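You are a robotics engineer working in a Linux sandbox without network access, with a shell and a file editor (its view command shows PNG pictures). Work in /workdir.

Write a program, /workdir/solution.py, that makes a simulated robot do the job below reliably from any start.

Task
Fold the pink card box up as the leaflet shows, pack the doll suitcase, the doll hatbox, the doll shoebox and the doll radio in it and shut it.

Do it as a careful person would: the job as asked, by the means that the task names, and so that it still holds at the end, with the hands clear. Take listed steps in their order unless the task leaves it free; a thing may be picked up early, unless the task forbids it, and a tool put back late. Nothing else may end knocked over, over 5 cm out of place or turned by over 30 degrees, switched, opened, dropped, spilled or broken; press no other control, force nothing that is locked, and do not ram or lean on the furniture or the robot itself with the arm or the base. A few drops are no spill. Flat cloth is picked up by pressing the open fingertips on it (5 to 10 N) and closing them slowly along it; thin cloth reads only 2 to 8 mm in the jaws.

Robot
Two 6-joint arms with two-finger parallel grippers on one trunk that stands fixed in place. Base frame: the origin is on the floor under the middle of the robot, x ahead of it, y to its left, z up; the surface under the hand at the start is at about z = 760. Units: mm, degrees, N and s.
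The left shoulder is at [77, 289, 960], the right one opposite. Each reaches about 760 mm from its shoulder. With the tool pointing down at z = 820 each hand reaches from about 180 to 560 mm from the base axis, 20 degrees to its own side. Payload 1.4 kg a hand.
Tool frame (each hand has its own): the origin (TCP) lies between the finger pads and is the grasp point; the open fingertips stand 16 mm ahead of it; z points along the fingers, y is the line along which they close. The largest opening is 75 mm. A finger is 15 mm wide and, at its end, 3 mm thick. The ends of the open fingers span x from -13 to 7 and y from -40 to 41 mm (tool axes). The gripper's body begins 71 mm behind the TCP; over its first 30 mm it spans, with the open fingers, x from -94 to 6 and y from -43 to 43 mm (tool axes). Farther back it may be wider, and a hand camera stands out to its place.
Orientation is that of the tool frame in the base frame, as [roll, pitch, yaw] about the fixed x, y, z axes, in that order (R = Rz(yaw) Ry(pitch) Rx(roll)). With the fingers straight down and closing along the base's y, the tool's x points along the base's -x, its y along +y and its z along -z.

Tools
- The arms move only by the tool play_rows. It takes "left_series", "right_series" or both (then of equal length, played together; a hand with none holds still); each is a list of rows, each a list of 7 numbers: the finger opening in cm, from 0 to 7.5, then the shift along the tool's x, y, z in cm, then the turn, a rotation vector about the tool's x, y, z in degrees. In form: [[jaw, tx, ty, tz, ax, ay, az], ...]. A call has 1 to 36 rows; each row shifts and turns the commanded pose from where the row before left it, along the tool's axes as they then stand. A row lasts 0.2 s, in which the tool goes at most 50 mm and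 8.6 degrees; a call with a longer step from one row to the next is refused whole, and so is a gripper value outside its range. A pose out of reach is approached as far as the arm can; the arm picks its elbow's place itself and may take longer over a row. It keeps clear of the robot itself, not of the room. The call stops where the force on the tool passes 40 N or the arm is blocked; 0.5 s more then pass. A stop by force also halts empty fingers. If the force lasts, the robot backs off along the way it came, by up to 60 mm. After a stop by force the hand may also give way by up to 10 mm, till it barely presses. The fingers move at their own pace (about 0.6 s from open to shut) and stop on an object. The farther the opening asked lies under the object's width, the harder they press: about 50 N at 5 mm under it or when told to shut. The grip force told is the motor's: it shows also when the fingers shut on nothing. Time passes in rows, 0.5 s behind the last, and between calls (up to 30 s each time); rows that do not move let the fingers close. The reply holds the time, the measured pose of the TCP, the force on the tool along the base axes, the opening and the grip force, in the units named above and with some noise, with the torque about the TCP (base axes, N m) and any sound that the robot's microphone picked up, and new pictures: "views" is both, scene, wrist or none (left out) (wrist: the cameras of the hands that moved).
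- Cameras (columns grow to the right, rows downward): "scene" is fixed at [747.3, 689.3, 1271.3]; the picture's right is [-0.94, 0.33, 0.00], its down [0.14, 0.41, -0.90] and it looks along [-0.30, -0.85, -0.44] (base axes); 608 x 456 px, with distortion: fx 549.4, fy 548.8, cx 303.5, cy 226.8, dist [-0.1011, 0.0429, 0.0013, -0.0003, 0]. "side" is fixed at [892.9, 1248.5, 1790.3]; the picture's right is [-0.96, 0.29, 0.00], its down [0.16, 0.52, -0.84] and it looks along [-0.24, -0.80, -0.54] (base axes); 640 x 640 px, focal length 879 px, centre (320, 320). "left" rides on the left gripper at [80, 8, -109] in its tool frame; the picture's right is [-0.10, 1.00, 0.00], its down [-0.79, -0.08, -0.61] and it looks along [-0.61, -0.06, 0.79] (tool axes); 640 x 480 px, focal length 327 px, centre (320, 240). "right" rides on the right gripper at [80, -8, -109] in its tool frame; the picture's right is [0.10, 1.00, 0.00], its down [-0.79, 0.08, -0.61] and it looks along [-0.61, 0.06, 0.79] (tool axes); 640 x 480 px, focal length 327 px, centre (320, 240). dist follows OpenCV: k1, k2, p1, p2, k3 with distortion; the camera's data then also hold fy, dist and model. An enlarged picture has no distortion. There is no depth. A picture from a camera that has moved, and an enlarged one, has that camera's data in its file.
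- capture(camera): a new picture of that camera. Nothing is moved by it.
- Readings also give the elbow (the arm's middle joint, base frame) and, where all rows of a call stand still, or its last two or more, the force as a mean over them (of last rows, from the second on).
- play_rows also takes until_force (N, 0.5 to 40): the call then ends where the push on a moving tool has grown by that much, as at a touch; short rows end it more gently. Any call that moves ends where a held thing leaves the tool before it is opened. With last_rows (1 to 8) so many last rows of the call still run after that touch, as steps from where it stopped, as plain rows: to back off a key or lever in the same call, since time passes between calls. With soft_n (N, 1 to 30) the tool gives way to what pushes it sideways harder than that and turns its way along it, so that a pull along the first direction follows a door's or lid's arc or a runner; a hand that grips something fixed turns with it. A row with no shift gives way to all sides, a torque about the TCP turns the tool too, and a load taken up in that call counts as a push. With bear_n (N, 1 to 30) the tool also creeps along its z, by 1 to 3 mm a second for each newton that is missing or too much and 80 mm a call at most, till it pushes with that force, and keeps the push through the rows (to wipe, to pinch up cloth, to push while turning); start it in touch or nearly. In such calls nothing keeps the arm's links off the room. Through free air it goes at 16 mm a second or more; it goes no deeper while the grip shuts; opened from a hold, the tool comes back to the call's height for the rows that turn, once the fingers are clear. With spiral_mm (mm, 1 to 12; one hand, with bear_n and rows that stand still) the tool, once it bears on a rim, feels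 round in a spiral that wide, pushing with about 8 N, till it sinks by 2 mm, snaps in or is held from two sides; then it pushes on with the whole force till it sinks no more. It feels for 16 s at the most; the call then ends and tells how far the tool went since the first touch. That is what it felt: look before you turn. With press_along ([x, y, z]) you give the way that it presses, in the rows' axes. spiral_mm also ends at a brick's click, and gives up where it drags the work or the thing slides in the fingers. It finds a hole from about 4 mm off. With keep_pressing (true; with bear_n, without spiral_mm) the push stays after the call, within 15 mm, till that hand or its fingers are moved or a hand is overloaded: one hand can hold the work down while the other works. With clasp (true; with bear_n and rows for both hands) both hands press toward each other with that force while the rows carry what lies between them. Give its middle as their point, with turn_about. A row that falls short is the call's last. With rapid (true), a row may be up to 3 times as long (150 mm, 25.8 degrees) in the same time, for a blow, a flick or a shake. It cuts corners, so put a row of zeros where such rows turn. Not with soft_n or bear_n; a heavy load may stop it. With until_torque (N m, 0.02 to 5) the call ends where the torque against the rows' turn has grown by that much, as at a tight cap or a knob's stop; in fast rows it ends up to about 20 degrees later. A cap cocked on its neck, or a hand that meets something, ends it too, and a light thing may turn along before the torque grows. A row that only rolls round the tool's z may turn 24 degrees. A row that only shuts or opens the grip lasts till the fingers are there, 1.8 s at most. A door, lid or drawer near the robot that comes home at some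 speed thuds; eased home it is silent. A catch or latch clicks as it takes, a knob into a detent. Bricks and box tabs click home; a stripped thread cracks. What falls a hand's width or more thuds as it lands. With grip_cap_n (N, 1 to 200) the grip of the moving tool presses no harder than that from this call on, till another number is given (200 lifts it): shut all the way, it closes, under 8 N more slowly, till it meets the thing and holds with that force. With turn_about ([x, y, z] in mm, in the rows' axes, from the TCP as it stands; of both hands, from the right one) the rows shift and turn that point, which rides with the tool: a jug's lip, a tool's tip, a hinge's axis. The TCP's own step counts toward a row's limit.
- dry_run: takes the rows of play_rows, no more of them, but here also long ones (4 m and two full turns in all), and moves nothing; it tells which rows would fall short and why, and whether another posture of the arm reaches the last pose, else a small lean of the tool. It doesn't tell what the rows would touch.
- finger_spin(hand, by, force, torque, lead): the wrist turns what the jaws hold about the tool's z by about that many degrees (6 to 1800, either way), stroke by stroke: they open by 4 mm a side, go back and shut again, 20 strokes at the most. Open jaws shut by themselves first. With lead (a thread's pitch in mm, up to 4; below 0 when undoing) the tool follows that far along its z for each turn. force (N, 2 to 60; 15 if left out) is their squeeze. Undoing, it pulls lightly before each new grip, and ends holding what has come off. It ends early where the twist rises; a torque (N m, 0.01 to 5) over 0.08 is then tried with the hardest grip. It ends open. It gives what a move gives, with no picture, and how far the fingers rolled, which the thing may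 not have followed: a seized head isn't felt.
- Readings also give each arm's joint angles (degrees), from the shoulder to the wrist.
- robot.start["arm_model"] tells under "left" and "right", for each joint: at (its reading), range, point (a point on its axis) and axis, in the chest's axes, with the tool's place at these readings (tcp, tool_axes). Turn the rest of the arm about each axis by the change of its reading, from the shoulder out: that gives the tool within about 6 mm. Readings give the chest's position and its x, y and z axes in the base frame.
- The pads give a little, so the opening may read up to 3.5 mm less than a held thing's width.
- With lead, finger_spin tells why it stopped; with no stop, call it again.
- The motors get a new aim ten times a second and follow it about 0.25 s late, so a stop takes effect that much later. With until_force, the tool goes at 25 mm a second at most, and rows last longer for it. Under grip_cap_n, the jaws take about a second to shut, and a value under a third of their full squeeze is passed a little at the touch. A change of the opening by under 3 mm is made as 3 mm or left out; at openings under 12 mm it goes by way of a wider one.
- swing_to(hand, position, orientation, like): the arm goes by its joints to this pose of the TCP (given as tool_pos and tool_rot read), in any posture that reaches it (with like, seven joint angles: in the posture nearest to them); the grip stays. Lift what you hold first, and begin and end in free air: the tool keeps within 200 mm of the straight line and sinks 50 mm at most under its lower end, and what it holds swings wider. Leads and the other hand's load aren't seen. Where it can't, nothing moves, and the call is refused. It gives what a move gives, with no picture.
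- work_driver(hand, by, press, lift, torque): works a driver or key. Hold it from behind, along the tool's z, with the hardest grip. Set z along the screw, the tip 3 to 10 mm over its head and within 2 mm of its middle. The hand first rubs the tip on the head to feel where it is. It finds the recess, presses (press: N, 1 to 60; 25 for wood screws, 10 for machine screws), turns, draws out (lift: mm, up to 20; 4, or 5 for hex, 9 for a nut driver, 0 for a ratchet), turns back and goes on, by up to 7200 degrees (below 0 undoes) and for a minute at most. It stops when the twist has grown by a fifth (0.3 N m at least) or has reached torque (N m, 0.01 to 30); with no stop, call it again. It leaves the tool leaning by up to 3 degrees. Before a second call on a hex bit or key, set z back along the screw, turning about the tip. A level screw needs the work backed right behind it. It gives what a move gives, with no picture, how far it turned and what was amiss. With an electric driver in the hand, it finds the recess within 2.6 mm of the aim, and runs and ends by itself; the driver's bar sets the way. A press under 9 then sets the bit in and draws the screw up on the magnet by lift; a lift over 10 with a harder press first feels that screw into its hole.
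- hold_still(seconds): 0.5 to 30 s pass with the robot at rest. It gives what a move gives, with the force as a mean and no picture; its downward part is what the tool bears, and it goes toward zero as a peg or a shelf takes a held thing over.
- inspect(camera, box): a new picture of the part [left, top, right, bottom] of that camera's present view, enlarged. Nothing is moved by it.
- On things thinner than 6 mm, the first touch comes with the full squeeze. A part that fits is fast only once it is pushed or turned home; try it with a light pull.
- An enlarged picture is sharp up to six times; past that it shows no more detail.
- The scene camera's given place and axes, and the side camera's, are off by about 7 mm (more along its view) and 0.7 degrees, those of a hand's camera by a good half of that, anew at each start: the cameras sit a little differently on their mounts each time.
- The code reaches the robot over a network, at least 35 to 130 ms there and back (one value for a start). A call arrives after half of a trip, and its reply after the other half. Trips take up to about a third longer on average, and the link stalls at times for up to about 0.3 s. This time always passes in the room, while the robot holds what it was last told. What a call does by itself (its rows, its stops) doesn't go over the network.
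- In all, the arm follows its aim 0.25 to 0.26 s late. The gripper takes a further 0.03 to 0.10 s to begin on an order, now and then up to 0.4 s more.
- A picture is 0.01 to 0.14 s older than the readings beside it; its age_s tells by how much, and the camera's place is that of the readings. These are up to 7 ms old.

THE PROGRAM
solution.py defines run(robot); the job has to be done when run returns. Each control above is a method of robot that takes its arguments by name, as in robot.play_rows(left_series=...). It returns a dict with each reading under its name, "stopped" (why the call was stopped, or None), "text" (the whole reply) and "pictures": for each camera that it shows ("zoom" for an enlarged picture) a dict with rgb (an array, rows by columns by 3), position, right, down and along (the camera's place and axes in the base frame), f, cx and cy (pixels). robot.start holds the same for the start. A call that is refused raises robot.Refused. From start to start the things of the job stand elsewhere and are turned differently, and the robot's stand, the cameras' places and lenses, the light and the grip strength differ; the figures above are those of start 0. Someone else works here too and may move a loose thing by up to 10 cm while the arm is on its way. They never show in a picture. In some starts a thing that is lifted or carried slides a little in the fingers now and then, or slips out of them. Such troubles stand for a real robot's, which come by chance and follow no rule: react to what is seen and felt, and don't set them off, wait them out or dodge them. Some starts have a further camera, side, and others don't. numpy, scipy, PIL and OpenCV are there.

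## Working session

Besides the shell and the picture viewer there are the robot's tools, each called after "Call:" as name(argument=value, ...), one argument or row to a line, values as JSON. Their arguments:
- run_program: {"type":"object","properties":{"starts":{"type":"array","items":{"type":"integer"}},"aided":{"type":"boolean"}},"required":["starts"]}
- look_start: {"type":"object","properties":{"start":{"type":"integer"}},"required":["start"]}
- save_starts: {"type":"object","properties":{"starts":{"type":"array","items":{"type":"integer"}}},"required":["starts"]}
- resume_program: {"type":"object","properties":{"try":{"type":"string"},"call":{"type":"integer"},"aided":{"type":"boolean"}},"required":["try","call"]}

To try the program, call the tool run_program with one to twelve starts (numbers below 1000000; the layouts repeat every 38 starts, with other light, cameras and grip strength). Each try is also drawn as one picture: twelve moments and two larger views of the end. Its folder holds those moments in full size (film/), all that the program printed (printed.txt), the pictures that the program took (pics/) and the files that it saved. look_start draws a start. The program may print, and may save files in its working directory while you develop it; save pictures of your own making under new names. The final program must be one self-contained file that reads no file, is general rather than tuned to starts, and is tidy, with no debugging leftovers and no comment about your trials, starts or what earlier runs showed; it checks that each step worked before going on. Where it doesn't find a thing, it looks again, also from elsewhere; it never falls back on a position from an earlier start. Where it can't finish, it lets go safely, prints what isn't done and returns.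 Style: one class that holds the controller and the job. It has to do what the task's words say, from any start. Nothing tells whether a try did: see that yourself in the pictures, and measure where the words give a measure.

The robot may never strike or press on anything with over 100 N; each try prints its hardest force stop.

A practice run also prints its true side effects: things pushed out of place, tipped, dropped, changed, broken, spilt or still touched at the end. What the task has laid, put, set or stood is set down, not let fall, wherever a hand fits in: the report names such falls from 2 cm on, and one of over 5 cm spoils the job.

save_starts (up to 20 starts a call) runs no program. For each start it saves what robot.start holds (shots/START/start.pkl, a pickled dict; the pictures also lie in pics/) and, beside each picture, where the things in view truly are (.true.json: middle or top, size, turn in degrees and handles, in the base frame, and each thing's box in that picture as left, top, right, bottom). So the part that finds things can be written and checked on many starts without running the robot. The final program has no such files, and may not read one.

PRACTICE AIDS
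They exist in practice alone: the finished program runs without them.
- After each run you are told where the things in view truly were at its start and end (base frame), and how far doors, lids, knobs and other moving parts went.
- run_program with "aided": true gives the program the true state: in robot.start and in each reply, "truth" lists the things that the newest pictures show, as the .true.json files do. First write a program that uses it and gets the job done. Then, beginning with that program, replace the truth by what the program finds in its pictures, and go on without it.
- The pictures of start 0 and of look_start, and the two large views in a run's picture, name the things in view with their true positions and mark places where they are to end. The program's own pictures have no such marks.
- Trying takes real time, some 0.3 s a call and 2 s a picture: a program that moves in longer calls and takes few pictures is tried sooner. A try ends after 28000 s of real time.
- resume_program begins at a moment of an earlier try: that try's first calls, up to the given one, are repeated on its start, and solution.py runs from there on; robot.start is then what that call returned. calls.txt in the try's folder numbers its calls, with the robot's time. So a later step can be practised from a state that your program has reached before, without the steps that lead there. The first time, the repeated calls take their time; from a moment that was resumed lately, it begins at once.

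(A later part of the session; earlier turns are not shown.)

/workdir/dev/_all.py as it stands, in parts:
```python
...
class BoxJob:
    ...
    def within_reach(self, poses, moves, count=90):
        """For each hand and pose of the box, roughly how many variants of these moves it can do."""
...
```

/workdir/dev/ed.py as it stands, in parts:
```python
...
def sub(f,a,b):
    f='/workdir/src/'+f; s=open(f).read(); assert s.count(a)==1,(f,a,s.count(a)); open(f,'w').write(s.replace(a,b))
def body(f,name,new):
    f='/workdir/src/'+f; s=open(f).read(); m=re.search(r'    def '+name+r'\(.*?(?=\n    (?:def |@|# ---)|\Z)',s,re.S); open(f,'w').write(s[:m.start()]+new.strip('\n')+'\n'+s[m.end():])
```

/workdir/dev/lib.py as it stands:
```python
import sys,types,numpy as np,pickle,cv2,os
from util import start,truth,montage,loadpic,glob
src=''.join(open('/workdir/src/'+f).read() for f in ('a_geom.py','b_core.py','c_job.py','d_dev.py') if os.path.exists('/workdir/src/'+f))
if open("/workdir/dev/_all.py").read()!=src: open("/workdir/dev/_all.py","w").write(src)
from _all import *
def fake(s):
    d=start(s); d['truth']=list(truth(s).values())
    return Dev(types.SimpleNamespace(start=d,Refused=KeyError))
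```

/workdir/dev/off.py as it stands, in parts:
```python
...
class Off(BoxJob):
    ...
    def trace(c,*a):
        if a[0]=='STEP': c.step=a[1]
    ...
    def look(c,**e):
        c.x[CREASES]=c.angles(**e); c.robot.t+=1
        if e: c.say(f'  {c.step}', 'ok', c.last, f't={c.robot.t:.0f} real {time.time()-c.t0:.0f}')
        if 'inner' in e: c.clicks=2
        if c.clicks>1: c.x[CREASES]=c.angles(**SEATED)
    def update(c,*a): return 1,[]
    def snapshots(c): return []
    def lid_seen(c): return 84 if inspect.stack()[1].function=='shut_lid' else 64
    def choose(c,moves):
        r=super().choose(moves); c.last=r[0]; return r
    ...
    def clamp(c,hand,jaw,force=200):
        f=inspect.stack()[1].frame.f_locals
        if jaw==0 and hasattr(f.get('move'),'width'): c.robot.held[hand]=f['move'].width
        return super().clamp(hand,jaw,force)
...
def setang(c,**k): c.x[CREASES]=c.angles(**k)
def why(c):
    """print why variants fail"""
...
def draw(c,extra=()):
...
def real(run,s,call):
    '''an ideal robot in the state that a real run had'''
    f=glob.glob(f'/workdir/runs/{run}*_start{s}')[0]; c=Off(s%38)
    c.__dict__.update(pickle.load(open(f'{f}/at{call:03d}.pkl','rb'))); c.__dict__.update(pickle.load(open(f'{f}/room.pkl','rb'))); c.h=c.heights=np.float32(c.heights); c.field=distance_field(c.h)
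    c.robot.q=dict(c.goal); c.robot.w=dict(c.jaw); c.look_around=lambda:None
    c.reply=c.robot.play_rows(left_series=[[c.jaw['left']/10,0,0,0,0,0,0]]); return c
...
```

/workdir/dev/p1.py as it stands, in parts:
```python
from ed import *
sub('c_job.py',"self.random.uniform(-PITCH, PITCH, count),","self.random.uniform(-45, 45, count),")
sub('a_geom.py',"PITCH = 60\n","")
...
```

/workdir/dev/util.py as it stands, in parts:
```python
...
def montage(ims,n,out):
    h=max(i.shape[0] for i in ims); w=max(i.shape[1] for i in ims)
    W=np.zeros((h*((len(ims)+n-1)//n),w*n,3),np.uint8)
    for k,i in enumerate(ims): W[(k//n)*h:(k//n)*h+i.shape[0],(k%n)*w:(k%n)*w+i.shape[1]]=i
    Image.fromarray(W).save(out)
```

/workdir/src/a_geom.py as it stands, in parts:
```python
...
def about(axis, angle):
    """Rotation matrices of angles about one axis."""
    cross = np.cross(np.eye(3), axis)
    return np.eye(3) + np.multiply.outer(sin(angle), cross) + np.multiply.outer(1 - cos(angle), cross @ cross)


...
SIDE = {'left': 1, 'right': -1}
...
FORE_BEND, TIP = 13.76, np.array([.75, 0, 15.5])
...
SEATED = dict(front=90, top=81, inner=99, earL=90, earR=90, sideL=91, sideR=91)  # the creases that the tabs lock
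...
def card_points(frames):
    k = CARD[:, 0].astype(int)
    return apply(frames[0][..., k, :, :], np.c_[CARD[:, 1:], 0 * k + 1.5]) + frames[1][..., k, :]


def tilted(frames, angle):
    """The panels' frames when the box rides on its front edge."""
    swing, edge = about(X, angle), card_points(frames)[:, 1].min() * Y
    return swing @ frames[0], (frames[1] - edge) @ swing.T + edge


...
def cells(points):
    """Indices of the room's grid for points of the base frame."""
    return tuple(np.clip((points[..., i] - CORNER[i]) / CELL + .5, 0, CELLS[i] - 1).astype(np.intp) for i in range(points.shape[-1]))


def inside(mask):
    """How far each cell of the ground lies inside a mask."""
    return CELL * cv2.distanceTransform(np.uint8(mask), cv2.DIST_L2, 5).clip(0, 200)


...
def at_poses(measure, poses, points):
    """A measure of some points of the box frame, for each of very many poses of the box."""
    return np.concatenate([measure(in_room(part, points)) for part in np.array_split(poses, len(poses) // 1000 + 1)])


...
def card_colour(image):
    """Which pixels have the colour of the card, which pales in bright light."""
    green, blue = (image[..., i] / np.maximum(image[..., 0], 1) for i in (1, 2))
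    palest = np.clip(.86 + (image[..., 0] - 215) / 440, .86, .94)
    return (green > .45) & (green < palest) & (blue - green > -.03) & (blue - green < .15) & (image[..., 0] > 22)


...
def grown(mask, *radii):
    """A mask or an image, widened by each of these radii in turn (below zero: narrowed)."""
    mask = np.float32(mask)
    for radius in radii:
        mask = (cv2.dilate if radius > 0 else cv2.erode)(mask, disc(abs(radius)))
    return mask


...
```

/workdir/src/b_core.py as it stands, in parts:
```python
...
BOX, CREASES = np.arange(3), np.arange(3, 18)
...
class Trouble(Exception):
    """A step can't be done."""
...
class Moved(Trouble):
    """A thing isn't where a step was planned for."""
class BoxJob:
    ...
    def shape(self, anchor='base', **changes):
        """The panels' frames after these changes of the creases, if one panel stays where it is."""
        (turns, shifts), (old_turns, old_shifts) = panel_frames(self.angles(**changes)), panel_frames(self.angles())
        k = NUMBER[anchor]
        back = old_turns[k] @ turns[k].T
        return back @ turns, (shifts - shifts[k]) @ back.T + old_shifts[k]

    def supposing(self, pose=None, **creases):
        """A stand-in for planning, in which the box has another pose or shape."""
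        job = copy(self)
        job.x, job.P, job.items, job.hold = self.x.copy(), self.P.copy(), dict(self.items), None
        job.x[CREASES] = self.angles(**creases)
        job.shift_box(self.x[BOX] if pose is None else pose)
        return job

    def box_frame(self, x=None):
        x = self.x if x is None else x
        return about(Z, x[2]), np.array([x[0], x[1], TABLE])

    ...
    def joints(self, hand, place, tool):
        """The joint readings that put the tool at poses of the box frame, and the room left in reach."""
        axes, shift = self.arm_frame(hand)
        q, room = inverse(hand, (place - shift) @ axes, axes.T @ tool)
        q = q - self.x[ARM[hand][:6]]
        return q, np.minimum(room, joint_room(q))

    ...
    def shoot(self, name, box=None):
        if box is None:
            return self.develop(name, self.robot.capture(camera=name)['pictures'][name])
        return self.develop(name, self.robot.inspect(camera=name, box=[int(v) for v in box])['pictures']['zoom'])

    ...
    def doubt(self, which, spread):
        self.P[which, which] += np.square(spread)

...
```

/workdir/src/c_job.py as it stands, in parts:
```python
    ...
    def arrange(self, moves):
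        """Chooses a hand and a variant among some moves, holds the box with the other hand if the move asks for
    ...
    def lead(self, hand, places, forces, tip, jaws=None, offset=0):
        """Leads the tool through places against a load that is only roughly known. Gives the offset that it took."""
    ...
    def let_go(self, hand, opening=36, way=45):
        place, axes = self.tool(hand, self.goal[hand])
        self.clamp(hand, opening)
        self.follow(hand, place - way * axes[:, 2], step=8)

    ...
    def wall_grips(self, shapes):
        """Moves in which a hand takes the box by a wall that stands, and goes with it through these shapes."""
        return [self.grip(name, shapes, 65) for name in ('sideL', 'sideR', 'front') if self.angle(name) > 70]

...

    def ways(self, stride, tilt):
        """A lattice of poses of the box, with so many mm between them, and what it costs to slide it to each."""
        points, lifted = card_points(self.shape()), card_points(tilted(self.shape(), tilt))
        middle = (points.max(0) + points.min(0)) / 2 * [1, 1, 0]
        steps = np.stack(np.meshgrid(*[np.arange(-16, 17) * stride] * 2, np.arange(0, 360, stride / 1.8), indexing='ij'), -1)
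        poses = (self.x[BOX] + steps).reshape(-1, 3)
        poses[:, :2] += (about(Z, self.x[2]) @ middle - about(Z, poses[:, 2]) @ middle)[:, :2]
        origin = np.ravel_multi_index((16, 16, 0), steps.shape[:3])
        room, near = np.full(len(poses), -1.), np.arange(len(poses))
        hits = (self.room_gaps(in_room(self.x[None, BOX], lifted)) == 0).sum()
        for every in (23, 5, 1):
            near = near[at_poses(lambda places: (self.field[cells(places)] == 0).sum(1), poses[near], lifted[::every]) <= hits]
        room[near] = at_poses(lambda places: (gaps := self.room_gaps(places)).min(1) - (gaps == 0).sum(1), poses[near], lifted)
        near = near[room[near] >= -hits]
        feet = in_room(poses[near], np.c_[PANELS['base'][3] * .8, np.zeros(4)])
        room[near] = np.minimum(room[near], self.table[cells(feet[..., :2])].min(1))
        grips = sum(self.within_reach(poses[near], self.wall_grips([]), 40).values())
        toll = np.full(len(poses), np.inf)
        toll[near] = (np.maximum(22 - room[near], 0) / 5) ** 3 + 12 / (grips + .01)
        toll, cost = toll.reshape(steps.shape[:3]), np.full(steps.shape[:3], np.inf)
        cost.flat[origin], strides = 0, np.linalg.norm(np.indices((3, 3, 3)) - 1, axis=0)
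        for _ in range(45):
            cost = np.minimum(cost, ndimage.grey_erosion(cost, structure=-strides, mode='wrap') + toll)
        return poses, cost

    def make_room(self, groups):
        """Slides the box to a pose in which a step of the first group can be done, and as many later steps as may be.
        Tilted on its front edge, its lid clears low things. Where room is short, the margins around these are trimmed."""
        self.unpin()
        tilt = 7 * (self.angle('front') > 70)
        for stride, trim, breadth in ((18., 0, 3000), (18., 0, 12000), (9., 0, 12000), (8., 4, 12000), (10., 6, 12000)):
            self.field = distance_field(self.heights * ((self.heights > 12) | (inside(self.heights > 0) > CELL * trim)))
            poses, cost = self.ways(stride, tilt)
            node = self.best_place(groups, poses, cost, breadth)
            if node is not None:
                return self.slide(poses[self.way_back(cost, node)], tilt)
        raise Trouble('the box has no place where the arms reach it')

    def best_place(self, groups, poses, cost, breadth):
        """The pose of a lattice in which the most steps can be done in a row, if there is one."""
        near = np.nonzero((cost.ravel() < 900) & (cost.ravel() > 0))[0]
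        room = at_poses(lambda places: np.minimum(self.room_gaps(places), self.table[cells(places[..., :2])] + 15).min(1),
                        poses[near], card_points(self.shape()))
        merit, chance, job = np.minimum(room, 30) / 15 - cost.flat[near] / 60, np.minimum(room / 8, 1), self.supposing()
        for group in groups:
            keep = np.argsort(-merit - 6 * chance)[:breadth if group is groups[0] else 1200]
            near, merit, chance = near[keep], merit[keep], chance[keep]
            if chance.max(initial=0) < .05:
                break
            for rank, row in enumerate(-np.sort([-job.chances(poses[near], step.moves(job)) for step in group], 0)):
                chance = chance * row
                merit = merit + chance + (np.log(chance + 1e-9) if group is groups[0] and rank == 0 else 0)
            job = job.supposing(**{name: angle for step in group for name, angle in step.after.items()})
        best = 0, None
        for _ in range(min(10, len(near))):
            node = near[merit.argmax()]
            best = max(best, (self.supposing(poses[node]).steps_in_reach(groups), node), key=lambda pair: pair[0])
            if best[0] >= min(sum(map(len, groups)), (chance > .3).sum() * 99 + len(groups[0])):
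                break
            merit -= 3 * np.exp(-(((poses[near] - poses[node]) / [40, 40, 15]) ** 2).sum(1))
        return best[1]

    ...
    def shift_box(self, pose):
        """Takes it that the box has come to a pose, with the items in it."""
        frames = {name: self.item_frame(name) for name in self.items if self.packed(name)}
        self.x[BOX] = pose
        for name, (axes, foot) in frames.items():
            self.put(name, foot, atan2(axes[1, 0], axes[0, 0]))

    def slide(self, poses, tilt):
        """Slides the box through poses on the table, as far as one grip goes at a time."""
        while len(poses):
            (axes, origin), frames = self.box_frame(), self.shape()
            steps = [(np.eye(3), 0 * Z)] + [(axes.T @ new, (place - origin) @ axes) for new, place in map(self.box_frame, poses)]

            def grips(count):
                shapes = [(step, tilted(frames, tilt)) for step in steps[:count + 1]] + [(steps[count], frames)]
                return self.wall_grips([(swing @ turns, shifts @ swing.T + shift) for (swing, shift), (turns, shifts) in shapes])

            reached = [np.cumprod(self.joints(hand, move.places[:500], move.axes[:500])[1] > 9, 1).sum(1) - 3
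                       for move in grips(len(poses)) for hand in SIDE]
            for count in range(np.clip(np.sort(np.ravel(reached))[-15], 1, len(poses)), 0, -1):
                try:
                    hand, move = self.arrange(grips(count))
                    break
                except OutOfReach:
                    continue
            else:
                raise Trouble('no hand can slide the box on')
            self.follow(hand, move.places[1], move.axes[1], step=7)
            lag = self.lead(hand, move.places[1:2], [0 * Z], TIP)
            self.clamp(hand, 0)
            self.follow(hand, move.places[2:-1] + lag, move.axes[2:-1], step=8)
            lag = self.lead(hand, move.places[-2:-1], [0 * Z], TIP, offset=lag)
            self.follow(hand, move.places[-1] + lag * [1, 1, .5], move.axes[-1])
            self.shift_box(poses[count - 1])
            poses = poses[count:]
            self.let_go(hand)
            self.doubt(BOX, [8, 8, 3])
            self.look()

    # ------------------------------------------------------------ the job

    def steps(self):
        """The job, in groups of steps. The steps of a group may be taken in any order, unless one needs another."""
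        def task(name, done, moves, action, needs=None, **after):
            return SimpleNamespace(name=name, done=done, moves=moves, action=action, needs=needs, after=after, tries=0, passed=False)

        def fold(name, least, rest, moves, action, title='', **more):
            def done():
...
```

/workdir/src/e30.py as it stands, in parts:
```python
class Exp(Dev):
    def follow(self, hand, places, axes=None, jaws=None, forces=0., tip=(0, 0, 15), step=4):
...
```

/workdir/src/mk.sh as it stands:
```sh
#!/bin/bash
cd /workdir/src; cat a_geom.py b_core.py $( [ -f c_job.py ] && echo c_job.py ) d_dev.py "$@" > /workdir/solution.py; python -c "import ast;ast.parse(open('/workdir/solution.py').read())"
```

```bash
cd /workdir/src; sed -i "/w_a.png/d" e30.py; ./mk.sh e30.py; grep -n "def card_colour" -A8 a_geom.py; grep -n "def grown" -A10 a_geom.py; sed -n 664,884p b_core.py
```

```text
435:def card_colour(image):
436-    """Which pixels have the colour of the card, which pales in bright light."""
437-    green, blue = (image[..., i] / np.maximum(image[..., 0], 1) for i in (1, 2))
438-    palest = np.clip(.86 + (image[..., 0] - 215) / 440, .86, .94)
439-    return (green > .45) & (green < palest) & (blue - green > -.03) & (blue - green < .15) & (image[..., 0] > 22)
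440-
441-
442-def tint(image, hue, card):
443-    """How strong the colour is in the pixels of about this hue. Where the card shows, a red has to be stronger than its pink."""
452:def grown(mask, *radii):
453-    """A mask or an image, widened by each of these radii in turn (below zero: narrowed)."""
454-    mask = np.float32(mask)
455-    for radius in radii:
456-        mask = (cv2.dilate if radius > 0 else cv2.erode)(mask, disc(abs(radius)))
457-    return mask
458-
459-
460-def lookup(view, image, points):
461-    """An image of a view's size, sampled where a grid of points of the base frame shows. Zero out of sight."""
462-    seen = (points - view.eye) @ view.axes
    def outlooks(self, count):
        """Takes each hand to places high above the table, and then out of the fixed cameras' way. Names the camera
        that is ready each time."""
        ground = np.array([(x, y, z) for x in range(-450, 451, 50) for y in range(-300, 451, 50) for z in (0, 150)], float)
        worth = np.exp(-(ground[:, :2] ** 2).sum(1) / 450 ** 2) * (in_room(self.x[None, BOX], ground)[0, :, 0] > 150)
        for hand in ('right', 'left'):
            self.bring({OTHER[hand]: (PARK, 75)})
            q, axes, eyes = (part[:800] for part in self.lookouts(hand, (-450, -450, 335), (450, 450, 390), 45))
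            sight = self.in_sight(axes, eyes, ground) * (self.clearance(hand, q, 75) > 12)[:, None]
            fresh = np.minimum(.2 + 2 * self.in_sight(axes, eyes, card_points(self.shape())).mean(1), 1)
            for _ in range(count):
                best = (sight @ worth * fresh * np.exp(-np.linalg.norm(q - self.reading(hand), axis=1) / 250)).argmax()
                worth *= 1 - .25 * sight[best]
                fresh *= 1 - np.exp(-((eyes - eyes[best]) ** 2).sum(1) / 90 ** 2)
                self.bring({hand: (q[best], 75)})
                yield hand
        self.bring({'left': (PARK, 75)})
        yield from self.fixed

    def survey(self, count):
        return [self.shoot(name) for name in self.outlooks(count)]

    def tiles(self, name):
        """Enlarged pictures of what a camera sees of the table around the box."""
        view = self.view(self.shoot(name))
        size, near = np.array(view.free.shape[::-1]) // (3 if name in SIDE else 4), np.linalg.norm(GROUND[..., :2] - self.x[:2], axis=-1) < 400
        near &= (lookup(view, view.free, GROUND) > .99) & (GROUND[..., 0] > BEAM[1, 0])
        corners, counts = np.unique(project(view.picture, (GROUND[near] - view.eye) @ view.axes) // size * size, axis=0, return_counts=True)
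        return (self.shoot(name, [*corner, *corner + size]) for corner in corners[counts > 150])

    def calibrate(self, hand, count=4):
        """Looks at the blank from several sides and from near by, so that the estimate learns the arm's errors."""
        q, axes, eyes = self.lookouts(hand, (-170, -140, 70), (170, 140, 150), 35)
        q = q[self.in_sight(axes, eyes, card_points(self.shape())[::5]).mean(1) > .45][:200]
        q = q[self.clearance(hand, q, 75) > 30]
        apart = np.full(len(q), 1e3) - np.linalg.norm(q - self.reading(hand), axis=1)
        for _ in range(min(count, len(q))):
            best = apart.argmax()
            apart = np.minimum(apart, np.linalg.norm((q - q[best]) * [2, 1.5, 1, 1, 1.5, .6], axis=1))
            self.bring({hand: (q[best], 75)}, margin=25)
            self.trace('calibrated', hand, round(self.study(self.shoot(hand), 2)))

    def look_around(self):
        """Finds the blank, the items and what stands around them, and learns the errors of arms and cameras."""
        first = [self.develop(name, picture) for name, picture in self.reply['pictures'].items()]
        self.fixed = {picture['name']: picture for picture in first if picture['name'] in FIXED}
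        self.x[BOX] = self.find_box(first)[0][0]
        for hand in SIDE:
            self.travel(hand, [np.r_[self.reading(hand)[0], PARK[1:]]], 75)
        for count in (7, 9):
            pictures = self.survey(count)
            poses, area = self.find_box(pictures)
            if area < 1e5:
                continue
            for hand in SIDE:
                self.study_fingers(hand, pictures)
            if self.settle(poses, pictures) and self.find_items(ITEMS, pictures):
                break
        else:
            raise GivenUp("the blank or an item isn't to be seen")
        self.home = np.mean([pose[:2] for pose in self.items.values()], 0)
        self.map_room(pictures, self.find_wires(tile for name in self.outlooks(3) for tile in self.tiles(name)))
        for hand in SIDE:
            self.calibrate(hand)
            self.bring({hand: (PARK, 75)})

    def card_shown(self, picture):
        marks = self.edge_marks(picture, self.x, 10, self.arm_mask(picture, self.x))
        return len(marks['sought']) if marks else 0

    def close_up(self, name):
        """An enlarged picture of the box from a fixed camera."""
        picture = self.fixed[name]
        axes, eye = self.camera(picture, self.x)
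        pixels, size = project(picture, (card_points(self.shape()) - eye) @ axes), np.array(picture['rgb'].shape[1::-1])
        half = np.minimum(max((np.ptp(pixels, axis=0) / 2 + 35) / [4, 3]) * np.array([4, 3]), size / 2)
        middle = np.clip((pixels.min(0) + pixels.max(0)) / 2, half, size - half)
        return self.shoot(name, [*middle - half, *middle + half])

    def edge_view(self, picture):
        """A view with the card's edges, and the pixels that show neither card nor an item. Glare tells nothing."""
        view = self.view(picture)
        distance = np.percentile(np.linalg.norm(card_points(self.shape()) - self.camera(picture, self.x)[1], axis=1), 15)
        slack = round(np.clip((3 if picture['name'] in SIDE else 1.6) * picture['f'] / distance, 1, 12))
        card = card_colour(view.image)
        glare = (picture['rgb'][..., 0] > 238) & ~card
        view.free &= grown(glare, 3, -3 - slack) == 0
        for name, pose in self.items.items():
            view.free &= card | (grown(silhouette(view, item_points(name, pose), np.zeros(48)), 3) == 0)
        return varied(weighed(view, 2 * card - 1 + glare, self.box_frame()[1], 4), edges=card_edges(view.image, slack), slack=slack,
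                      bare=(view.free & ~glare) * (1 - grown(card, 3 * slack, -2 * slack)))

    def locate(self, views, panels):
        """Takes the pose near the old one at which the views bear out some panels best, and tells how well they do."""
        angles = self.angles()
        poses = np.array([self.x[BOX], climb(lambda pose: self.card_cover(views, pose, angles), self.x[BOX], [16, 16, 8], 3)[1]])
        for spread in (4, 2):
            poses = np.r_[poses, poses.repeat(6 * spread, 0) + self.random.normal(size=(12 * spread, 3)) * [spread, spread, spread / 3]]
            scores, counts = support(views, poses, np.tile(angles, (len(poses), 1)), panels)
            best = (scores + (8 + .03 * counts[0]) * (np.arange(len(poses)) == 0)).argmax()
            poses = poses[[0, scores.argmax()]]
        if best:
            self.shift_box(poses[1])
            self.doubt(BOX, [4, 4, 1.5])
        return scores[best] / (counts[best] + 20)

    def scan(self, views, names, inertia):
        """Takes the angles of some creases that the views bear out best, if that is by more than the inertia.
        Tells by how much they beat quite different ones."""
        creases, unexplained = [NUMBER[name] for name in names], []
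        panels, (least, most), old = CARRIED[:, creases].any(1), SWINGS[creases].T, self.angles()
        reach = np.where([name in ('back', 'lid') for name in names], 30, 360)
        least = np.maximum(least, old[creases] - reach)
        most = np.minimum(np.where([name in self.bent for name in names], most, 30), old[creases] + reach)
        for view in views:
            _, at, _, _, seen = edge_pixels(view.picture, *self.camera(view.picture, self.x), self.shape(), EDGES, view.free)
            taken, at = np.zeros(view.free.shape), at[seen & ~panels[EDGES[:, 0].astype(int)]].astype(int)
            taken[at[:, 1], at[:, 0]] = 1
            unexplained.append(varied(view, free=view.free & (grown(taken, view.slack + 2) == 0)))
        tried, scores = np.zeros((0, len(NAMES))), np.zeros(0)
        for spread in (0, 7, 3) if len(names) > 1 else (0,):
            if spread:
                angles = tried[np.argsort(-scores)[:20]].repeat(15, 0)
                angles[:, creases] = np.clip(angles[:, creases] + self.random.normal(0, spread, (300, len(names))), least, most)
            else:
                shares = np.array(list(product(np.linspace(0, 1, (60, 24, 10)[len(names) - 1]), repeat=len(names))))
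                angles = np.tile(old, (len(shares) + 1, 1))
                angles[1:, creases] = least + shares * (most - least)
            tried = np.r_[tried, angles]
            scores = np.r_[scores, support(unexplained, np.tile(self.x[BOX], (len(angles), 1)), angles, panels)[0]]
        best = (scores + inertia * np.exp(-((tried - old) ** 2).sum(1) / 12 ** 2) + (np.arange(len(tried)) == 0)).argmax()
        if best:
            self.forget(CREASES[creases], 4)
        self.x[CREASES] = tried[best]
        return scores[best] - scores[abs(tried - tried[best]).max(1) > 20].max(initial=-99)

    def update(self, pictures, names, others):
        """Fits the box's pose and the named creases to pictures, and other creases that clearly differ. Tells how
        well the pictures bear out the whole, and which creases are in doubt or come as a surprise."""
        views, creases, old = [self.edge_view(picture) for picture in pictures], [NUMBER[name] for name in names], self.angles()
        self.doubt(BOX, [1, 1, .4])
        self.doubt(CREASES[[NUMBER[name] for name in others]], 1)
        self.forget(CREASES[creases], 4)
        self.locate(views, ~CARRIED[:, creases].any(1))
        if len(names) > 1:
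            self.scan(views, names, 2)
        margins = {name: self.scan(views, [name], 2 if {*names} & {*carriers(name)} else 7) for name in NAMES if name in (*names, *others)}
        quality = self.locate(views, CARRIED[:, 0] | True)
        for picture in pictures:
            self.study(picture)
        doubtful = [name for name, k in zip(names, CREASES[creases]) if margins[name] < 5 or self.P[k, k] > 2 ** 2]
        return quality, doubtful or [name for name in others if name not in names and abs(self.angles() - old)[NUMBER[name]] > 20][:2]

    def idle_hands(self):
        """The hands that press on nothing."""
        return [hand for hand in SIDE if np.linalg.norm(self.force[hand]) < 3]

    def snapshots(self):
        """Pictures from the fixed cameras and the idle hands."""
        return [self.close_up(name) for name in self.fixed] + [self.shoot(hand) for hand in self.idle_hands()]

    def vantage(self, names, pictures):
        """A picture from a new place, where a free hand sees best how some creases stand."""
        panels = CARRIED[:, [NUMBER[name] for name in names]].any(1)
        rows, best = EDGES[panels[EDGES[:, 0].astype(int)]], (0,)
        points = card_points(self.shape())[panels[CARD[:, 0].astype(int)]]
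        points = points[::len(points) // 8 + 1]
        for picture in {picture['name']: picture for picture in pictures if picture['name'] in SIDE}.values():
            hand, other = picture['name'], OTHER[picture['name']]
            q, axes, eyes = self.lookouts(hand, points.mean(0) + [-200, -200, 90], points.mean(0) + [200, 200, 220], 30)
            centres, radii = self.arm_balls(other, self.reading(other), self.opening(other))
            rays = unit(points - eyes[:, None])[:, :, None]
            hidden = (np.linalg.norm(np.cross(centres[radii > 0] - eyes[:, None, None], rays), axis=-1) < radii[radii > 0] + 10).any(-1)
            merit = (self.in_sight(axes, eyes, points) & ~hidden).mean(1) ** 2 * np.exp(-np.linalg.norm(q - self.reading(hand), axis=1) / 200)
            for old in pictures:
                merit *= 1 - np.exp(-((eyes - self.camera(old, self.x)[1]) ** 2).sum(1) / 80 ** 2)
            keep = np.argsort(-merit)[:100]
            keep = keep[self.clearance(hand, q[keep], self.jaw[hand]) > 25]
            (_, at, _, across, seen), (_, moved, *_) = (
                edge_pixels(picture, axes[keep], eyes[keep], self.shape(**{name: self.angle(name) + step for name in names}), rows,
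                            np.ones(picture['rgb'].shape[:2], bool)) for step in (0, 1))
            merit = merit[keep] * (seen * np.minimum(abs(((moved - at) * across).sum(-1)), 1.2)).sum(1)
            if merit.max(initial=0) > best[0]:
                best = merit.max(), hand, q[keep[merit.argmax()]]
        if not best[0]:
            self.unpin()
            return self.survey(1) if len(self.idle_hands()) == 2 else []
        self.bring({best[1]: (best[2], self.jaw[best[1]])})
        return [self.shoot(best[1])]

    def guess_lid(self, pictures):
        """Takes the lid to stand as the card's outline in pictures suggests."""
        views, flap = [self.edge_view(picture) for picture in pictures], self.angle('flap') if self.angle('flap') < 75 else 55
        states = [self.angles(back=back, lid=lid, flap=88 if lid > 75 else flap)
                  for back, lid in ((0, 0), (30, 2), (45, 20), (50, 42), (68, 55), (88, 62), (88, 78), (88, 93))]
        self.x[CREASES] = max(states, key=lambda angles: climb(lambda pose: self.card_cover(views, pose, angles), self.x[BOX], [6, 6, 3], 0)[0])

    def look(self, **expected):
        """Brings the estimate up to date, after a step that should have left some creases at these angles. Where
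        the pictures leave a doubt, more are taken from elsewhere."""
        seated = SEATED if self.clicks > 1 else {}
        self.x[CREASES] = self.angles(**{**expected, **seated})
        fast = (*seated, *('rearL', 'rearR', 'wingL', 'wingR', 'flap') * any(map(self.packed, self.items)))
        names, others = [name for name in expected if name not in fast], [name for name in NAMES[1:] if name not in fast]
        pictures, before, quality = self.snapshots(), self.supposing(), 1
        for count, least in enumerate((.2, .1, 0, 0)):
            self.x, self.P, self.items = before.x.copy(), before.P.copy(), dict(before.items)
            if count > 1 and quality < 0:
                self.shift_box(max(self.find_box(pictures)[0], key=lambda pose: (count == 2) * cos(pose[2] - self.x[2])))
                self.forget(BOX, [6, 6, 2])
            if 'lid' in names:
                self.guess_lid(pictures)
            quality, doubtful = self.update(pictures, names, others)
            if quality > least and (not doubtful or count > 1):
                return
            if quality > least:
                pictures += self.vantage(doubtful, pictures)
            elif count < 3:
                self.unpin()
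                pictures += self.survey(1 + count)
        raise Trouble("the box isn't to be made out")
```

Call:
resume_program(
  try="083_start71",
  call=702,
  aided=true,
)

```text
start 71: the program ran to its end; ended at 993 s after 27 calls; force stops 0; side effects: gift left side is still touched; picture: runs/088_start71/film.png
truly, at the start (base frame, mm): pink card box middle [340.0, -101.0, 761.0], turned -162.0 degrees; doll suitcase middle [494.0, 196.0, 773.0], turned -100.0 degrees; pink card box inside top [341.0, -102.0, 763.0], turned -162.0 degrees; doll hatbox middle [475.0, 107.0, 773.0], turned -104.0 degrees; doll shoebox middle [577.0, 175.0, 773.0], turned -111.0 degrees; doll radio middle [554.0, 86.0, 772.0], turned -98.0 degrees; pink card box right side middle [226.0, -138.0, 761.0], turned to 0.0 degrees (shut 90.0, open 0.0); pink card box back wall middle [370.0, -192.0, 761.0], turned to -0.0 degrees (shut 90.0, open 0.0); pink card box front wall middle [311.0, -10.0, 761.0], turned to -0.0 degrees (shut 90.0, open 0.0); pink card box right back ear middle [255.0, -228.0, 761.0], turned to 0.0 degrees (shut 90.0, open 0.0); pink card box wall top middle [303.0, 16.0, 761.0], turned to -0.0 degrees (shut 90.0, open 0.0); pink card box right front ear middle [196.0, -45.0, 761.0], turned to -0.0 degrees (shut 90.0, open 0.0); pink card box left side middle [455.0, -64.0, 761.0], turned to 0.0 degrees (shut 90.0, open 0.0); pink card box inner wall middle [294.0, 42.0, 761.0], turned to 0.0 degrees (shut 90.0, open 0.0); pink card box left back ear middle [484.0, -155.0, 761.0], turned to 0.0 degrees (shut 90.0, open 0.0); pink card box lid middle [397.0, -278.0, 761.0], turned to 0.0 degrees (shut 90.0, open 0.0)
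truly, at the end (base frame, mm): pink card box middle [342.0, -114.0, 773.0], turned -143.0 degrees; doll suitcase middle [494.0, 196.0, 773.0], turned -100.0 degrees; pink card box inside top [343.0, -116.0, 774.0], turned -143.0 degrees; doll hatbox middle [475.0, 107.0, 773.0], turned -104.0 degrees; doll shoebox middle [577.0, 175.0, 773.0], turned -111.0 degrees; doll radio middle [554.0, 86.0, 772.0], turned -98.0 degrees; pink card box left side middle [417.0, -55.0, 797.0], turned to 91.2 degrees (shut 90.0, open 0.0); pink card box left back ear middle [436.0, -124.0, 804.0], turned to 92.7 degrees (shut 90.0, open 0.0); pink card box inner wall middle [302.0, -61.0, 791.0], turned to 99.0 degrees (shut 90.0, open 0.0); pink card box wall top middle [298.0, -56.0, 813.0], turned to 80.0 degrees (shut 90.0, open 0.0); pink card box front wall middle [298.0, -55.0, 788.0], turned to 89.5 degrees (shut 90.0, open 0.0); pink card box back wall middle [399.0, -191.0, 784.0], turned to 0.1 degrees (shut 90.0, open 0.0); twist tie middle [545.0, -103.0, 764.0], turned -135.0 degrees; pink card box right back ear middle [325.0, -207.0, 804.0], turned to 92.9 degrees (shut 90.0, open 0.0); pink card box left lid wing middle [526.0, -209.0, 813.0], turned to 95.7 degrees (shut 90.0, open 0.0); pink card box right side middle [264.0, -170.0, 796.0], turned to 91.1 degrees (shut 90.0, open 0.0)
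truly, parts that move: pink card box right side turns from 90 (shut) to 0 (open) degrees: 0 at the start, 0 to 91.1 on the way, 91.1 at the end; pink card box back wall turns from 90 (shut) to 0 (open) degrees: -0 at the start, -0 to 0.1 on the way, 0.1 at the end; pink card box front wall turns from 90 (shut) to 0 (open) degrees: -0 at the start, -0 to 89.5 on the way, 89.5 at the end; pink card box right back ear turns from 90 (shut) to 0 (open) degrees: 0 at the start, 0 to 92.9 on the way, 92.9 at the end; pink card box wall top turns from 90 (shut) to 0 (open) degrees: -0 at the start, -0 to 80 on the way, 80 at the end; pink card box right front ear turns from 90 (shut) to 0 (open) degrees: -0 at the start, -0 to -0 on the way, -0 at the end; pink card box left side turns from 90 (shut) to 0 (open) degrees: 0 at the start, 0 to 91.2 on the way, 91.2 at the end; pink card box inner wall turns from 90 (shut) to 0 (open) degrees: 0 at the start, 0 to 99 on the way, 99 at the end
before [-94.5   8.3  33.4] [[0.0, -1.0, -0.02], [-1.0, 0.0, -0.1], [0.1, 0.02, -1.0]] 50.1 2.3
0 [10, 26, 34, 34, 21, 50] [-97.5   2.4  42.7] [[-0.0, -1.0, -0.02], [-1.0, 0.0, 0.03], [-0.03, 0.02, -1.0]] 49.7 2.3
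1 [13, 29, 37, 37, 24, 53] [-94.8  -8.4  46.4] [[0.17, -0.98, -0.03], [-0.98, -0.17, 0.02], [-0.03, 0.02, -1.0]] 49.9 2.3
2 [13, 28, 37, 36, 24, 53] [-87.7 -13.9  45.6] [[0.34, -0.94, -0.03], [-0.94, -0.34, 0.01], [-0.02, 0.02, -1.0]] 50.1 2.3
```

```bash
cd /workdir/dev; cat > t89.py <<'E'
from off import *
c=real('083',71,702); ims=[]
def mask(f,h):
    im=cv2.GaussianBlur(cv2.imread(f)[...,::-1].astype(np.float32),(0,0),.6)/c.white[h]; return im,card_colour(im)
for n,h in enumerate('right right left left right right left'.split()):
    (a,ma),(b,mb)=[mask(f'/workdir/runs/086_start71/w{n}_{k}.png',h) for k in (1,2)]
    x=ma^mb
    print(n,ma.sum(),x.sum(),[int(grown(x,-r).sum()) for r in (2,3,4,6)])
    if n in (0,2,3,6):
        o=b.clip(0,255).astype(np.uint8).copy(); o[x]=(0,255,0); ims+=[a.clip(0,255).astype(np.uint8)[::2,::2],o[::2,::2]]
montage(ims,4,'/workdir/m1.png')
E
python t89.py
```

```text
0 105062 3713 [121, 66, 28, 0]
1 128105 5672 [2804, 2369, 1918, 1262]
2 108374 9730 [5399, 4551, 3707, 2543]
3 93756 15236 [7804, 6215, 4691, 2892]
4 107143 9200 [27, 0, 0, 0]
5 127828 11461 [42, 0, 0, 0]
6 116452 4434 [1054, 955, 848, 678]
```

View /workdir/m1.png

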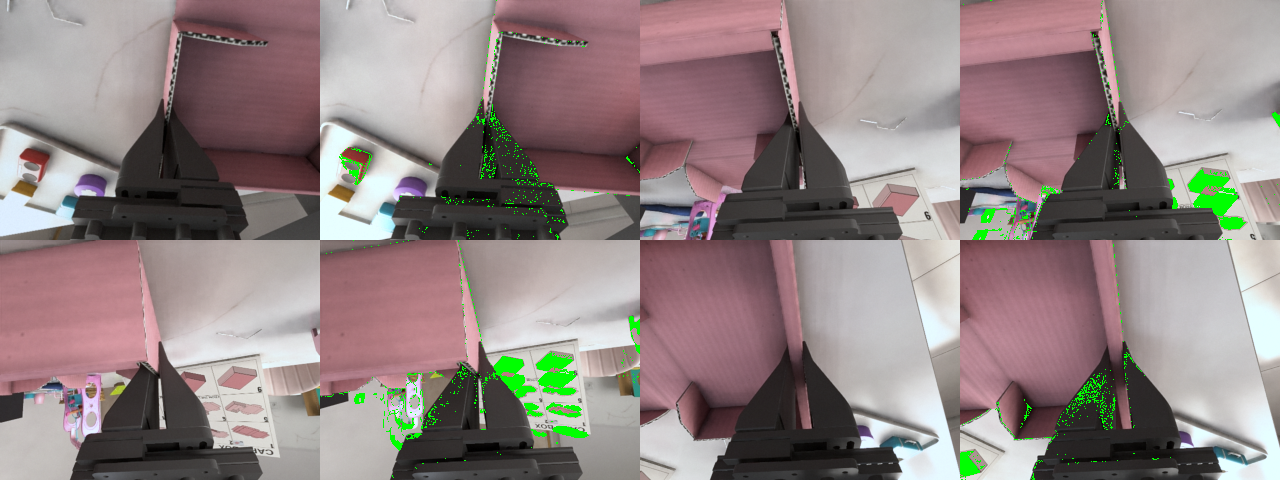

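```bash
cd /workdir/dev; cat > t89.py <<'E'
from off import *
c=real('083',71,702); ims=[]
def load(f,h): return cv2.GaussianBlur(cv2.imread(f)[...,::-1].astype(np.float32),(0,0),.6)/c.white[h]
def region(im):
    m=np.uint8(grown(card_colour(im),-3,12,-9)); n,l,st,_=cv2.connectedComponentsWithStats(m); return grown(l==1+st[1:,4].argmax(),3)>0
def feat(im,s): 
    g=np.log(im.mean(2)+25); return abs(cv2.GaussianBlur(g,(0,0),1)-cv2.GaussianBlur(g,(0,0),3))
def cor(a,b,m,s):
    return np.corrcoef(*[cv2.GaussianBlur(feat(i,s),(0,0),s)[m] for i in (a,b)])[0,1]
K=np.array([[327,0,320],[0,327,240],[0,0,1.]])
for n,h in enumerate('right right left left right right left'.split()):
    a,b=[load(f'/workdir/runs/086_start71/w{n}_{k}.png',h) for k in (1,2)]; m=region(a); m[250:,180:460]=0
    w=[cv2.warpPerspective(b,K@about(X,d)@np.linalg.inv(K),(640,480),borderMode=cv2.BORDER_REPLICATE) for d in (0,1,3,7)]
    print(n,[[round(float(cor(a,x,m,s)),2) for x in w] for s in (1,3)])
E
python t89.py; grep -n "^def support" -A24 ../src/a_geom.py
```

```text
0 [[0.99, 0.68, 0.34, 0.23], [0.99, 0.83, 0.43, 0.28]]
1 [[0.98, 0.69, 0.54, 0.48], [0.99, 0.83, 0.67, 0.6]]
2 [[0.98, 0.78, 0.65, 0.4], [0.99, 0.93, 0.77, 0.51]]
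3 [[0.9, 0.67, 0.41, 0.22], [0.93, 0.78, 0.51, 0.26]]
4 [[0.96, 0.59, 0.29, 0.15], [0.97, 0.78, 0.4, 0.21]]
5 [[0.99, 0.6, 0.21, 0.18], [1.0, 0.75, 0.28, 0.22]]
6 [[0.95, 0.67, 0.3, 0.17], [0.98, 0.83, 0.44, 0.23]]
555:def support(views, poses, angles, panels):
556-    """For each pose and shape of the box, how well views bear out some of its panels: by their cut edges, less the
557-    edges and faces that should show and don't. Also how many points of the edges should show."""
558-    frames, boxes, origins = panel_frames(angles), about(Z, -poses[:, 2]), poses * [1, 1, 0] + TABLE * Z
559-    rows, faces = EDGES[panels[EDGES[:, 0].astype(int)]], card_points(frames)[:, panels[CARD[:, 0].astype(int)]]
560-    total, count = 0, 0
561-    for view in views:
562-        _, at, _, across, seen = edge_pixels(view.picture, boxes @ view.axes, apply(boxes, view.eye - origins), frames, rows, view.free)
563-        total += (seen * (edge_strength(view.edges, at, across) - .4)).sum(1) - .5 * lookup(view, view.bare, faces @ boxes + origins[:, None]).sum(1)
564-        count += seen.sum(1)
565-    return total, count
566-
567-
568-def fingertip(grey, guess, reach=30):
569-    """The pixel of a dark finger's apex near a guess, or None."""
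570-    zoom, (x0, y0) = 4, (guess - reach).astype(int)
571-    grey = grey[y0:y0 + int(2.4 * reach), x0:x0 + 2 * reach].astype(np.float32)
572-    grey = cv2.GaussianBlur(cv2.resize(grey, None, fx=zoom, fy=zoom, interpolation=cv2.INTER_CUBIC), (0, 0), 2)
573-    level = (np.percentile(grey, 2) + np.percentile(grey, 60)) / 2
574-    for _ in range(2):
575-        dark = cv2.morphologyEx((grey < level).astype(np.uint8), cv2.MORPH_OPEN, np.ones((9, 9), np.uint8))
576-        _, labels, stats, _ = cv2.connectedComponentsWithStats(dark)
577-        rooted = [k for k in np.unique(labels[-1]) if k]
578-        if not rooted:
579-            return None
```

```bash
cd /workdir/dev; python - <<'E'
from ed import *
sub('c_job.py','''        toll[near] = (np.maximum(22 - room[near], 0) / 5) ** 3 + 12 / (grips + .01)
''','''        toll[near] = (np.maximum(22 - room[near], 0) / 5) ** 3 + 12 / (grips + .01) + self.overlap(poses[near])
''')
sub('c_job.py','''    def ways(self, stride, tilt):''','''    def overlap(self, poses):
        """For each pose of the box, how widely and deeply its lowest card reaches over the things around and their margins."""
        points, depths = card_points(self.shape()), inside(self.heights > 0)
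        return at_poses(lambda places: depths[cells(places[..., :2])].sum(1), poses, points[points[:, 2] < 14]) / 40

    def ways(self, stride, tilt):''')
sub('c_job.py','''((18., 0, 3000), (18., 0, 12000), (9., 0, 12000), (8., 4, 12000), (10., 6, 12000)):''','''((18., 0, 3000), (18., 0, 12000), (9., 0, 12000), (8., 4, 12000), (5., 4, 12000), (5., 5, 12000), (10., 6, 12000)):''')
sub('c_job.py','''        merit, chance, job = np.minimum(room, 30) / 15 - cost.flat[near] / 60, np.minimum(room / 8, 1), self.supposing()
''','''        merit = np.minimum(room, 30) / 15 - cost.flat[near] / 60 - self.overlap(poses[near])
        chance, job = np.minimum(room / 8, 1), self.supposing()
''')
body('c_job.py','slide','''    def slide(self, poses, tilt):
        """Slides the box through poses on the table, as far as one grip goes at a time."""
        while len(poses):
            (axes, origin), frames = self.box_frame(), self.shape()
            steps = [(np.eye(3), 0 * Z)] + [(axes.T @ new, (place - origin) @ axes) for new, place in map(self.box_frame, poses)]

            def grips(count):
                shapes = [(step, tilted(frames, tilt)) for step in steps[:count + 1]] + [(steps[count], frames)]
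                return self.wall_grips([(swing @ turns, shifts @ swing.T + shift) for (swing, shift), (turns, shifts) in shapes])

            reached = [np.cumprod(self.joints(hand, move.places[:500], move.axes[:500])[1] > 9, 1).sum(1) - 3
                       for move in grips(len(poses)) for hand in SIDE]
            for count in range(np.clip(np.sort(np.ravel(reached))[-15], 1, len(poses)), 0, -1):
                with suppress(OutOfReach):
                    hand, move = self.arrange(grips(count))
                    break
            else:
                raise Trouble('no hand can slide the box on')
            count = self.haul(hand, move, steps, tilt)
            self.shift_box([self.x[BOX], *poses][count])
            self.let_go(hand)
            self.doubt(BOX, [8, 8, 3])
            self.look()
            if not count:
                raise Moved('the box has slipped in the fingers')
            poses = poses[count:]

    def haul(self, hand, move, steps, tilt):
        """Takes the box by a wall and goes some steps with it. It is set down early where the hand's pictures show that
        it has slipped, as its lid may then drag. Gives the number of steps that it went."""
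        self.follow(hand, move.places[1], move.axes[1], step=7)
        lag = self.lead(hand, move.places[1:2], [0 * Z], TIP)
        self.clamp(hand, 0)
        view = self.view(self.shoot(hand))
        for keys in np.split(np.arange(2, len(move.places) - 1), range(1, len(move.places) - 3, 3)):
            self.follow(hand, move.places[keys] + lag, move.axes[keys], step=8)
            before, view.image = view.image, self.shoot(hand)['image']
            self.trace('likeness', tilt, round(likeness(before, view.image, view.free & (view.card > 0)), 2))
            if tilt and likeness(before, view.image, view.free & (view.card > 0)) < .7:
                break
        lag = self.lead(hand, move.places[keys[-1:]], [0 * Z], TIP, offset=lag)
        swing, shift = steps[keys[-1] - 2]
        self.follow(hand, swing @ move.places[1] + shift + lag * [1, 1, .5], swing @ move.axes[1])
        return keys[-1] - 2
''')
sub('a_geom.py','''def lookup(view, image, points):''','''def likeness(first, second, mask):
    """How well the edges in two images agree within a mask, from 1 down."""
    def edges(image):
        light = np.log(image.mean(2) + 25)
        return cv2.GaussianBlur(abs(cv2.GaussianBlur(light, (0, 0), 1) - cv2.GaussianBlur(light, (0, 0), 3)), (0, 0), 2)[mask]

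    return np.corrcoef(edges(first), edges(second))[0, 1]


def lookup(view, image, points):''')
sub('../dev/off.py','''    def snapshots(c): return []''','''    def snapshots(c): return []
    def haul(c,hand,move,steps,tilt):
        c.follow(hand,move.places[1:],move.axes[1:],step=8); return len(move.places)-4''')
E
cat ed.py | head -30; cat t3.py; grep -n "def variant" -A10 ../src/a_geom.py
```

```text
import re
def sub(f,a,b):
    f='/workdir/src/'+f; s=open(f).read(); assert s.count(a)==1,(f,a,s.count(a)); open(f,'w').write(s.replace(a,b))
def body(f,name,new):
    f='/workdir/src/'+f; s=open(f).read(); m=re.search(r'    def '+name+r'\(.*?(?=\n    (?:def |@|# ---)|\Z)',s,re.S); open(f,'w').write(s[:m.start()]+new.strip('\n')+'\n'+s[m.end():])
from off import *
import resource
run,s,call=sys.argv[1],int(sys.argv[2]),int(sys.argv[3])
c=real(run,s,call); c.look(); c.work(); print('rss',resource.getrusage(0).ru_maxrss//1024)
66:def variant(move, number):
67-    """One of a move's variants."""
68-    return varied(move, **{name: value[number] for name, value in vars(move).items()
69-                           if isinstance(value, np.ndarray) and len(value) == len(move.merit)})
70-
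71-
72-# ---------------------------------------------------------------- the arms
73-
74-SIDE = {'left': 1, 'right': -1}
75-OTHER = {'left': 'right', 'right': 'left'}
76-LIMITS = np.array([[-148, 173], [-88, 118], [2, 175], [-88, 88], [2, 178], [-118, 118.]])
```

```bash
cd /workdir/dev; ls ../runs/081_start87/at*.pkl | sed 's/.*at//; s/.pkl//' | sort -n | head -5 | tr '\n' ' '; (timeout 560 python t3.py 083 125 248 > /tmp/a.txt 2>&1 &  timeout 560 python t3.py 083 71 702 > /tmp/b.txt 2>&1; wait); cut -c1-150 /tmp/a.txt; echo; cut -c1-150 /tmp/b.txt
```

```text
170 201 242 266 286   TROUBLE ['sideR ajar'] the box has no place where the arms reach it
  slide from [ 259.5 -172.   199.3] to [ 324.5 -172.   199.3] tilt 0 in 13 real 119
  slide from [ 324.5 -172.   199.3] to [ 331.2 -171.6  557.7] tilt 0 in 1 real 179
  sideR ajar ok left t=84 real 181
  sideR ok right t=124 real 182
  rearL ok right t=158 real 183
  rearR ok right t=190 real 185
  earL ok left t=214 real 187
  earR ok right t=246 real 189
  front ajar ok right t=283 real 190
  front wall ok left t=323 real 192
  wingR ajar ok left t=363 real 193
  slide from [ 331.2 -171.6  557.7] to [ 415.3 -346.9  757.7] tilt 7 in 20 real 202
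  wingR ok left t=450 real 206
  flap ajar ok right t=487 real 209
  flap ok left t=517 real 211
  slide from [ 415.3 -346.9  757.7] to [ 298.8 -425.9 1047.7] tilt 7 in 7 real 216
  TROUBLE ['wingL ajar'] no hand can slide the box on
  slide from [ 298.  -413.5 1057.7] to [ 316.  -307.3 1077.7] tilt 7 in 6 real 224
  TROUBLE ['wingL ajar'] no hand can slide the box on
too many troubles
not done: wingL ajar, wingL, back wall, suitcase, hatbox, shoebox, radio, lid
rss 310

  slide from [346.9 -99.6 198.5] to [ 453.1 -284.4  388.5] tilt 7 in 19 real 17
  flap ajar ok right t=101 real 27
  flap ok left t=132 real 30
  slide from [ 453.1 -284.4  388.5] to [353.7 -79.3 558.5] tilt 7 in 19 real 43
  back wall ok right t=220 real 55
  carried suitcase left t=271 real 56
  carried hatbox left t=306 real 57
  carried shoebox left t=341 real 58
  carried radio left t=375 real 59
  slide from [353.7 -79.3 558.5] to [391.  -44.8 878.5] tilt 7 in 4 real 65
  lid ok right t=461 real 70
  lid ok right t=470 real 70
the box is folded, packed and shut
rss 228
```

```bash
cd /workdir/dev; cat > t90.py <<'E'
from off import *
c=real('083',125,248); c.hold=None
setang(c,**SEATED,rearL=92,rearR=92,wingR=95,flap=55); c.clicks=2
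c.x[BOX]=[298,-413.5,337.7]
why(c)
fr=c.shape()
ms=c.wall_grips([tilted(fr,7),fr])
try: print(c.choose(ms)[0])
except OutOfReach: print('out')
print(c.within_reach(c.x[None,BOX],c.wall_grips([]),40))
montage([draw(c,[[415.3,-346.9,37.7],[298.8,-425.9,327.7]])],1,'/workdir/m1.png')
E
time python t90.py 2>&1 | sed 's/np.float64//g' | cut -c1-200
```

```text
  opt left 0 reach 8 / 2500 best []
     key 0 {'table': (0.0, 0.0), 'lid': (-2.4, 0.0), 'wingL': (-2.7, 0.0)}
     key 1 {'table': (-21.8, 0.0), 'lid': (-23.8, 0.0), 'rearL': (-2.3, 0.0), 'wingL': (-24.7, 0.0)}
     key 2 {'lid': (-23.8, 0.0), 'rearL': (-1.7, 0.0), 'wingL': (-24.7, 0.0)}
     key 3 {'table': (-21.8, 0.0), 'lid': (-23.8, 0.0), 'rearL': (-1.7, 0.0), 'wingL': (-24.7, 0.0)}
  opt right 0 reach 1783 / 2500 best []
     key 0 {'room': (33.4, 0.4)}
     key 1 {'room': (18.4, 0.18)}
     key 2 {'room': (21.4, 0.27)}
     key 3 {'room': (26.3, 0.22)}
  opt left 0 reach 0 / 2500 best []
     room per key [ -80. -101. -110. -101.]
  opt right 0 reach 2006 / 2500 best []
     key 0 {'room': (42.9, 0.25)}
     key 1 {'room': (38.3, 0.18)}
     key 2 {'room': (36.6, 0.17)}
     key 3 {'room': (38.3, 0.18)}
  opt left 0 reach 0 / 2500 best []
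     room per key [-103. -115. -128. -115.]
  opt right 0 reach 787 / 2500 best []
     key 0 {'room': (-11.0, 0.0)}
     key 1 {'room': (-12.0, 0.0)}
     key 2 {'room': (-25.0, 0.0)}
     key 3 {'room': (-12.0, 0.0)}
out
{'left': array([0.]), 'right': array([22.1])}
real	0m1.599s
user	0m1.579s
sys	0m0.195s
```

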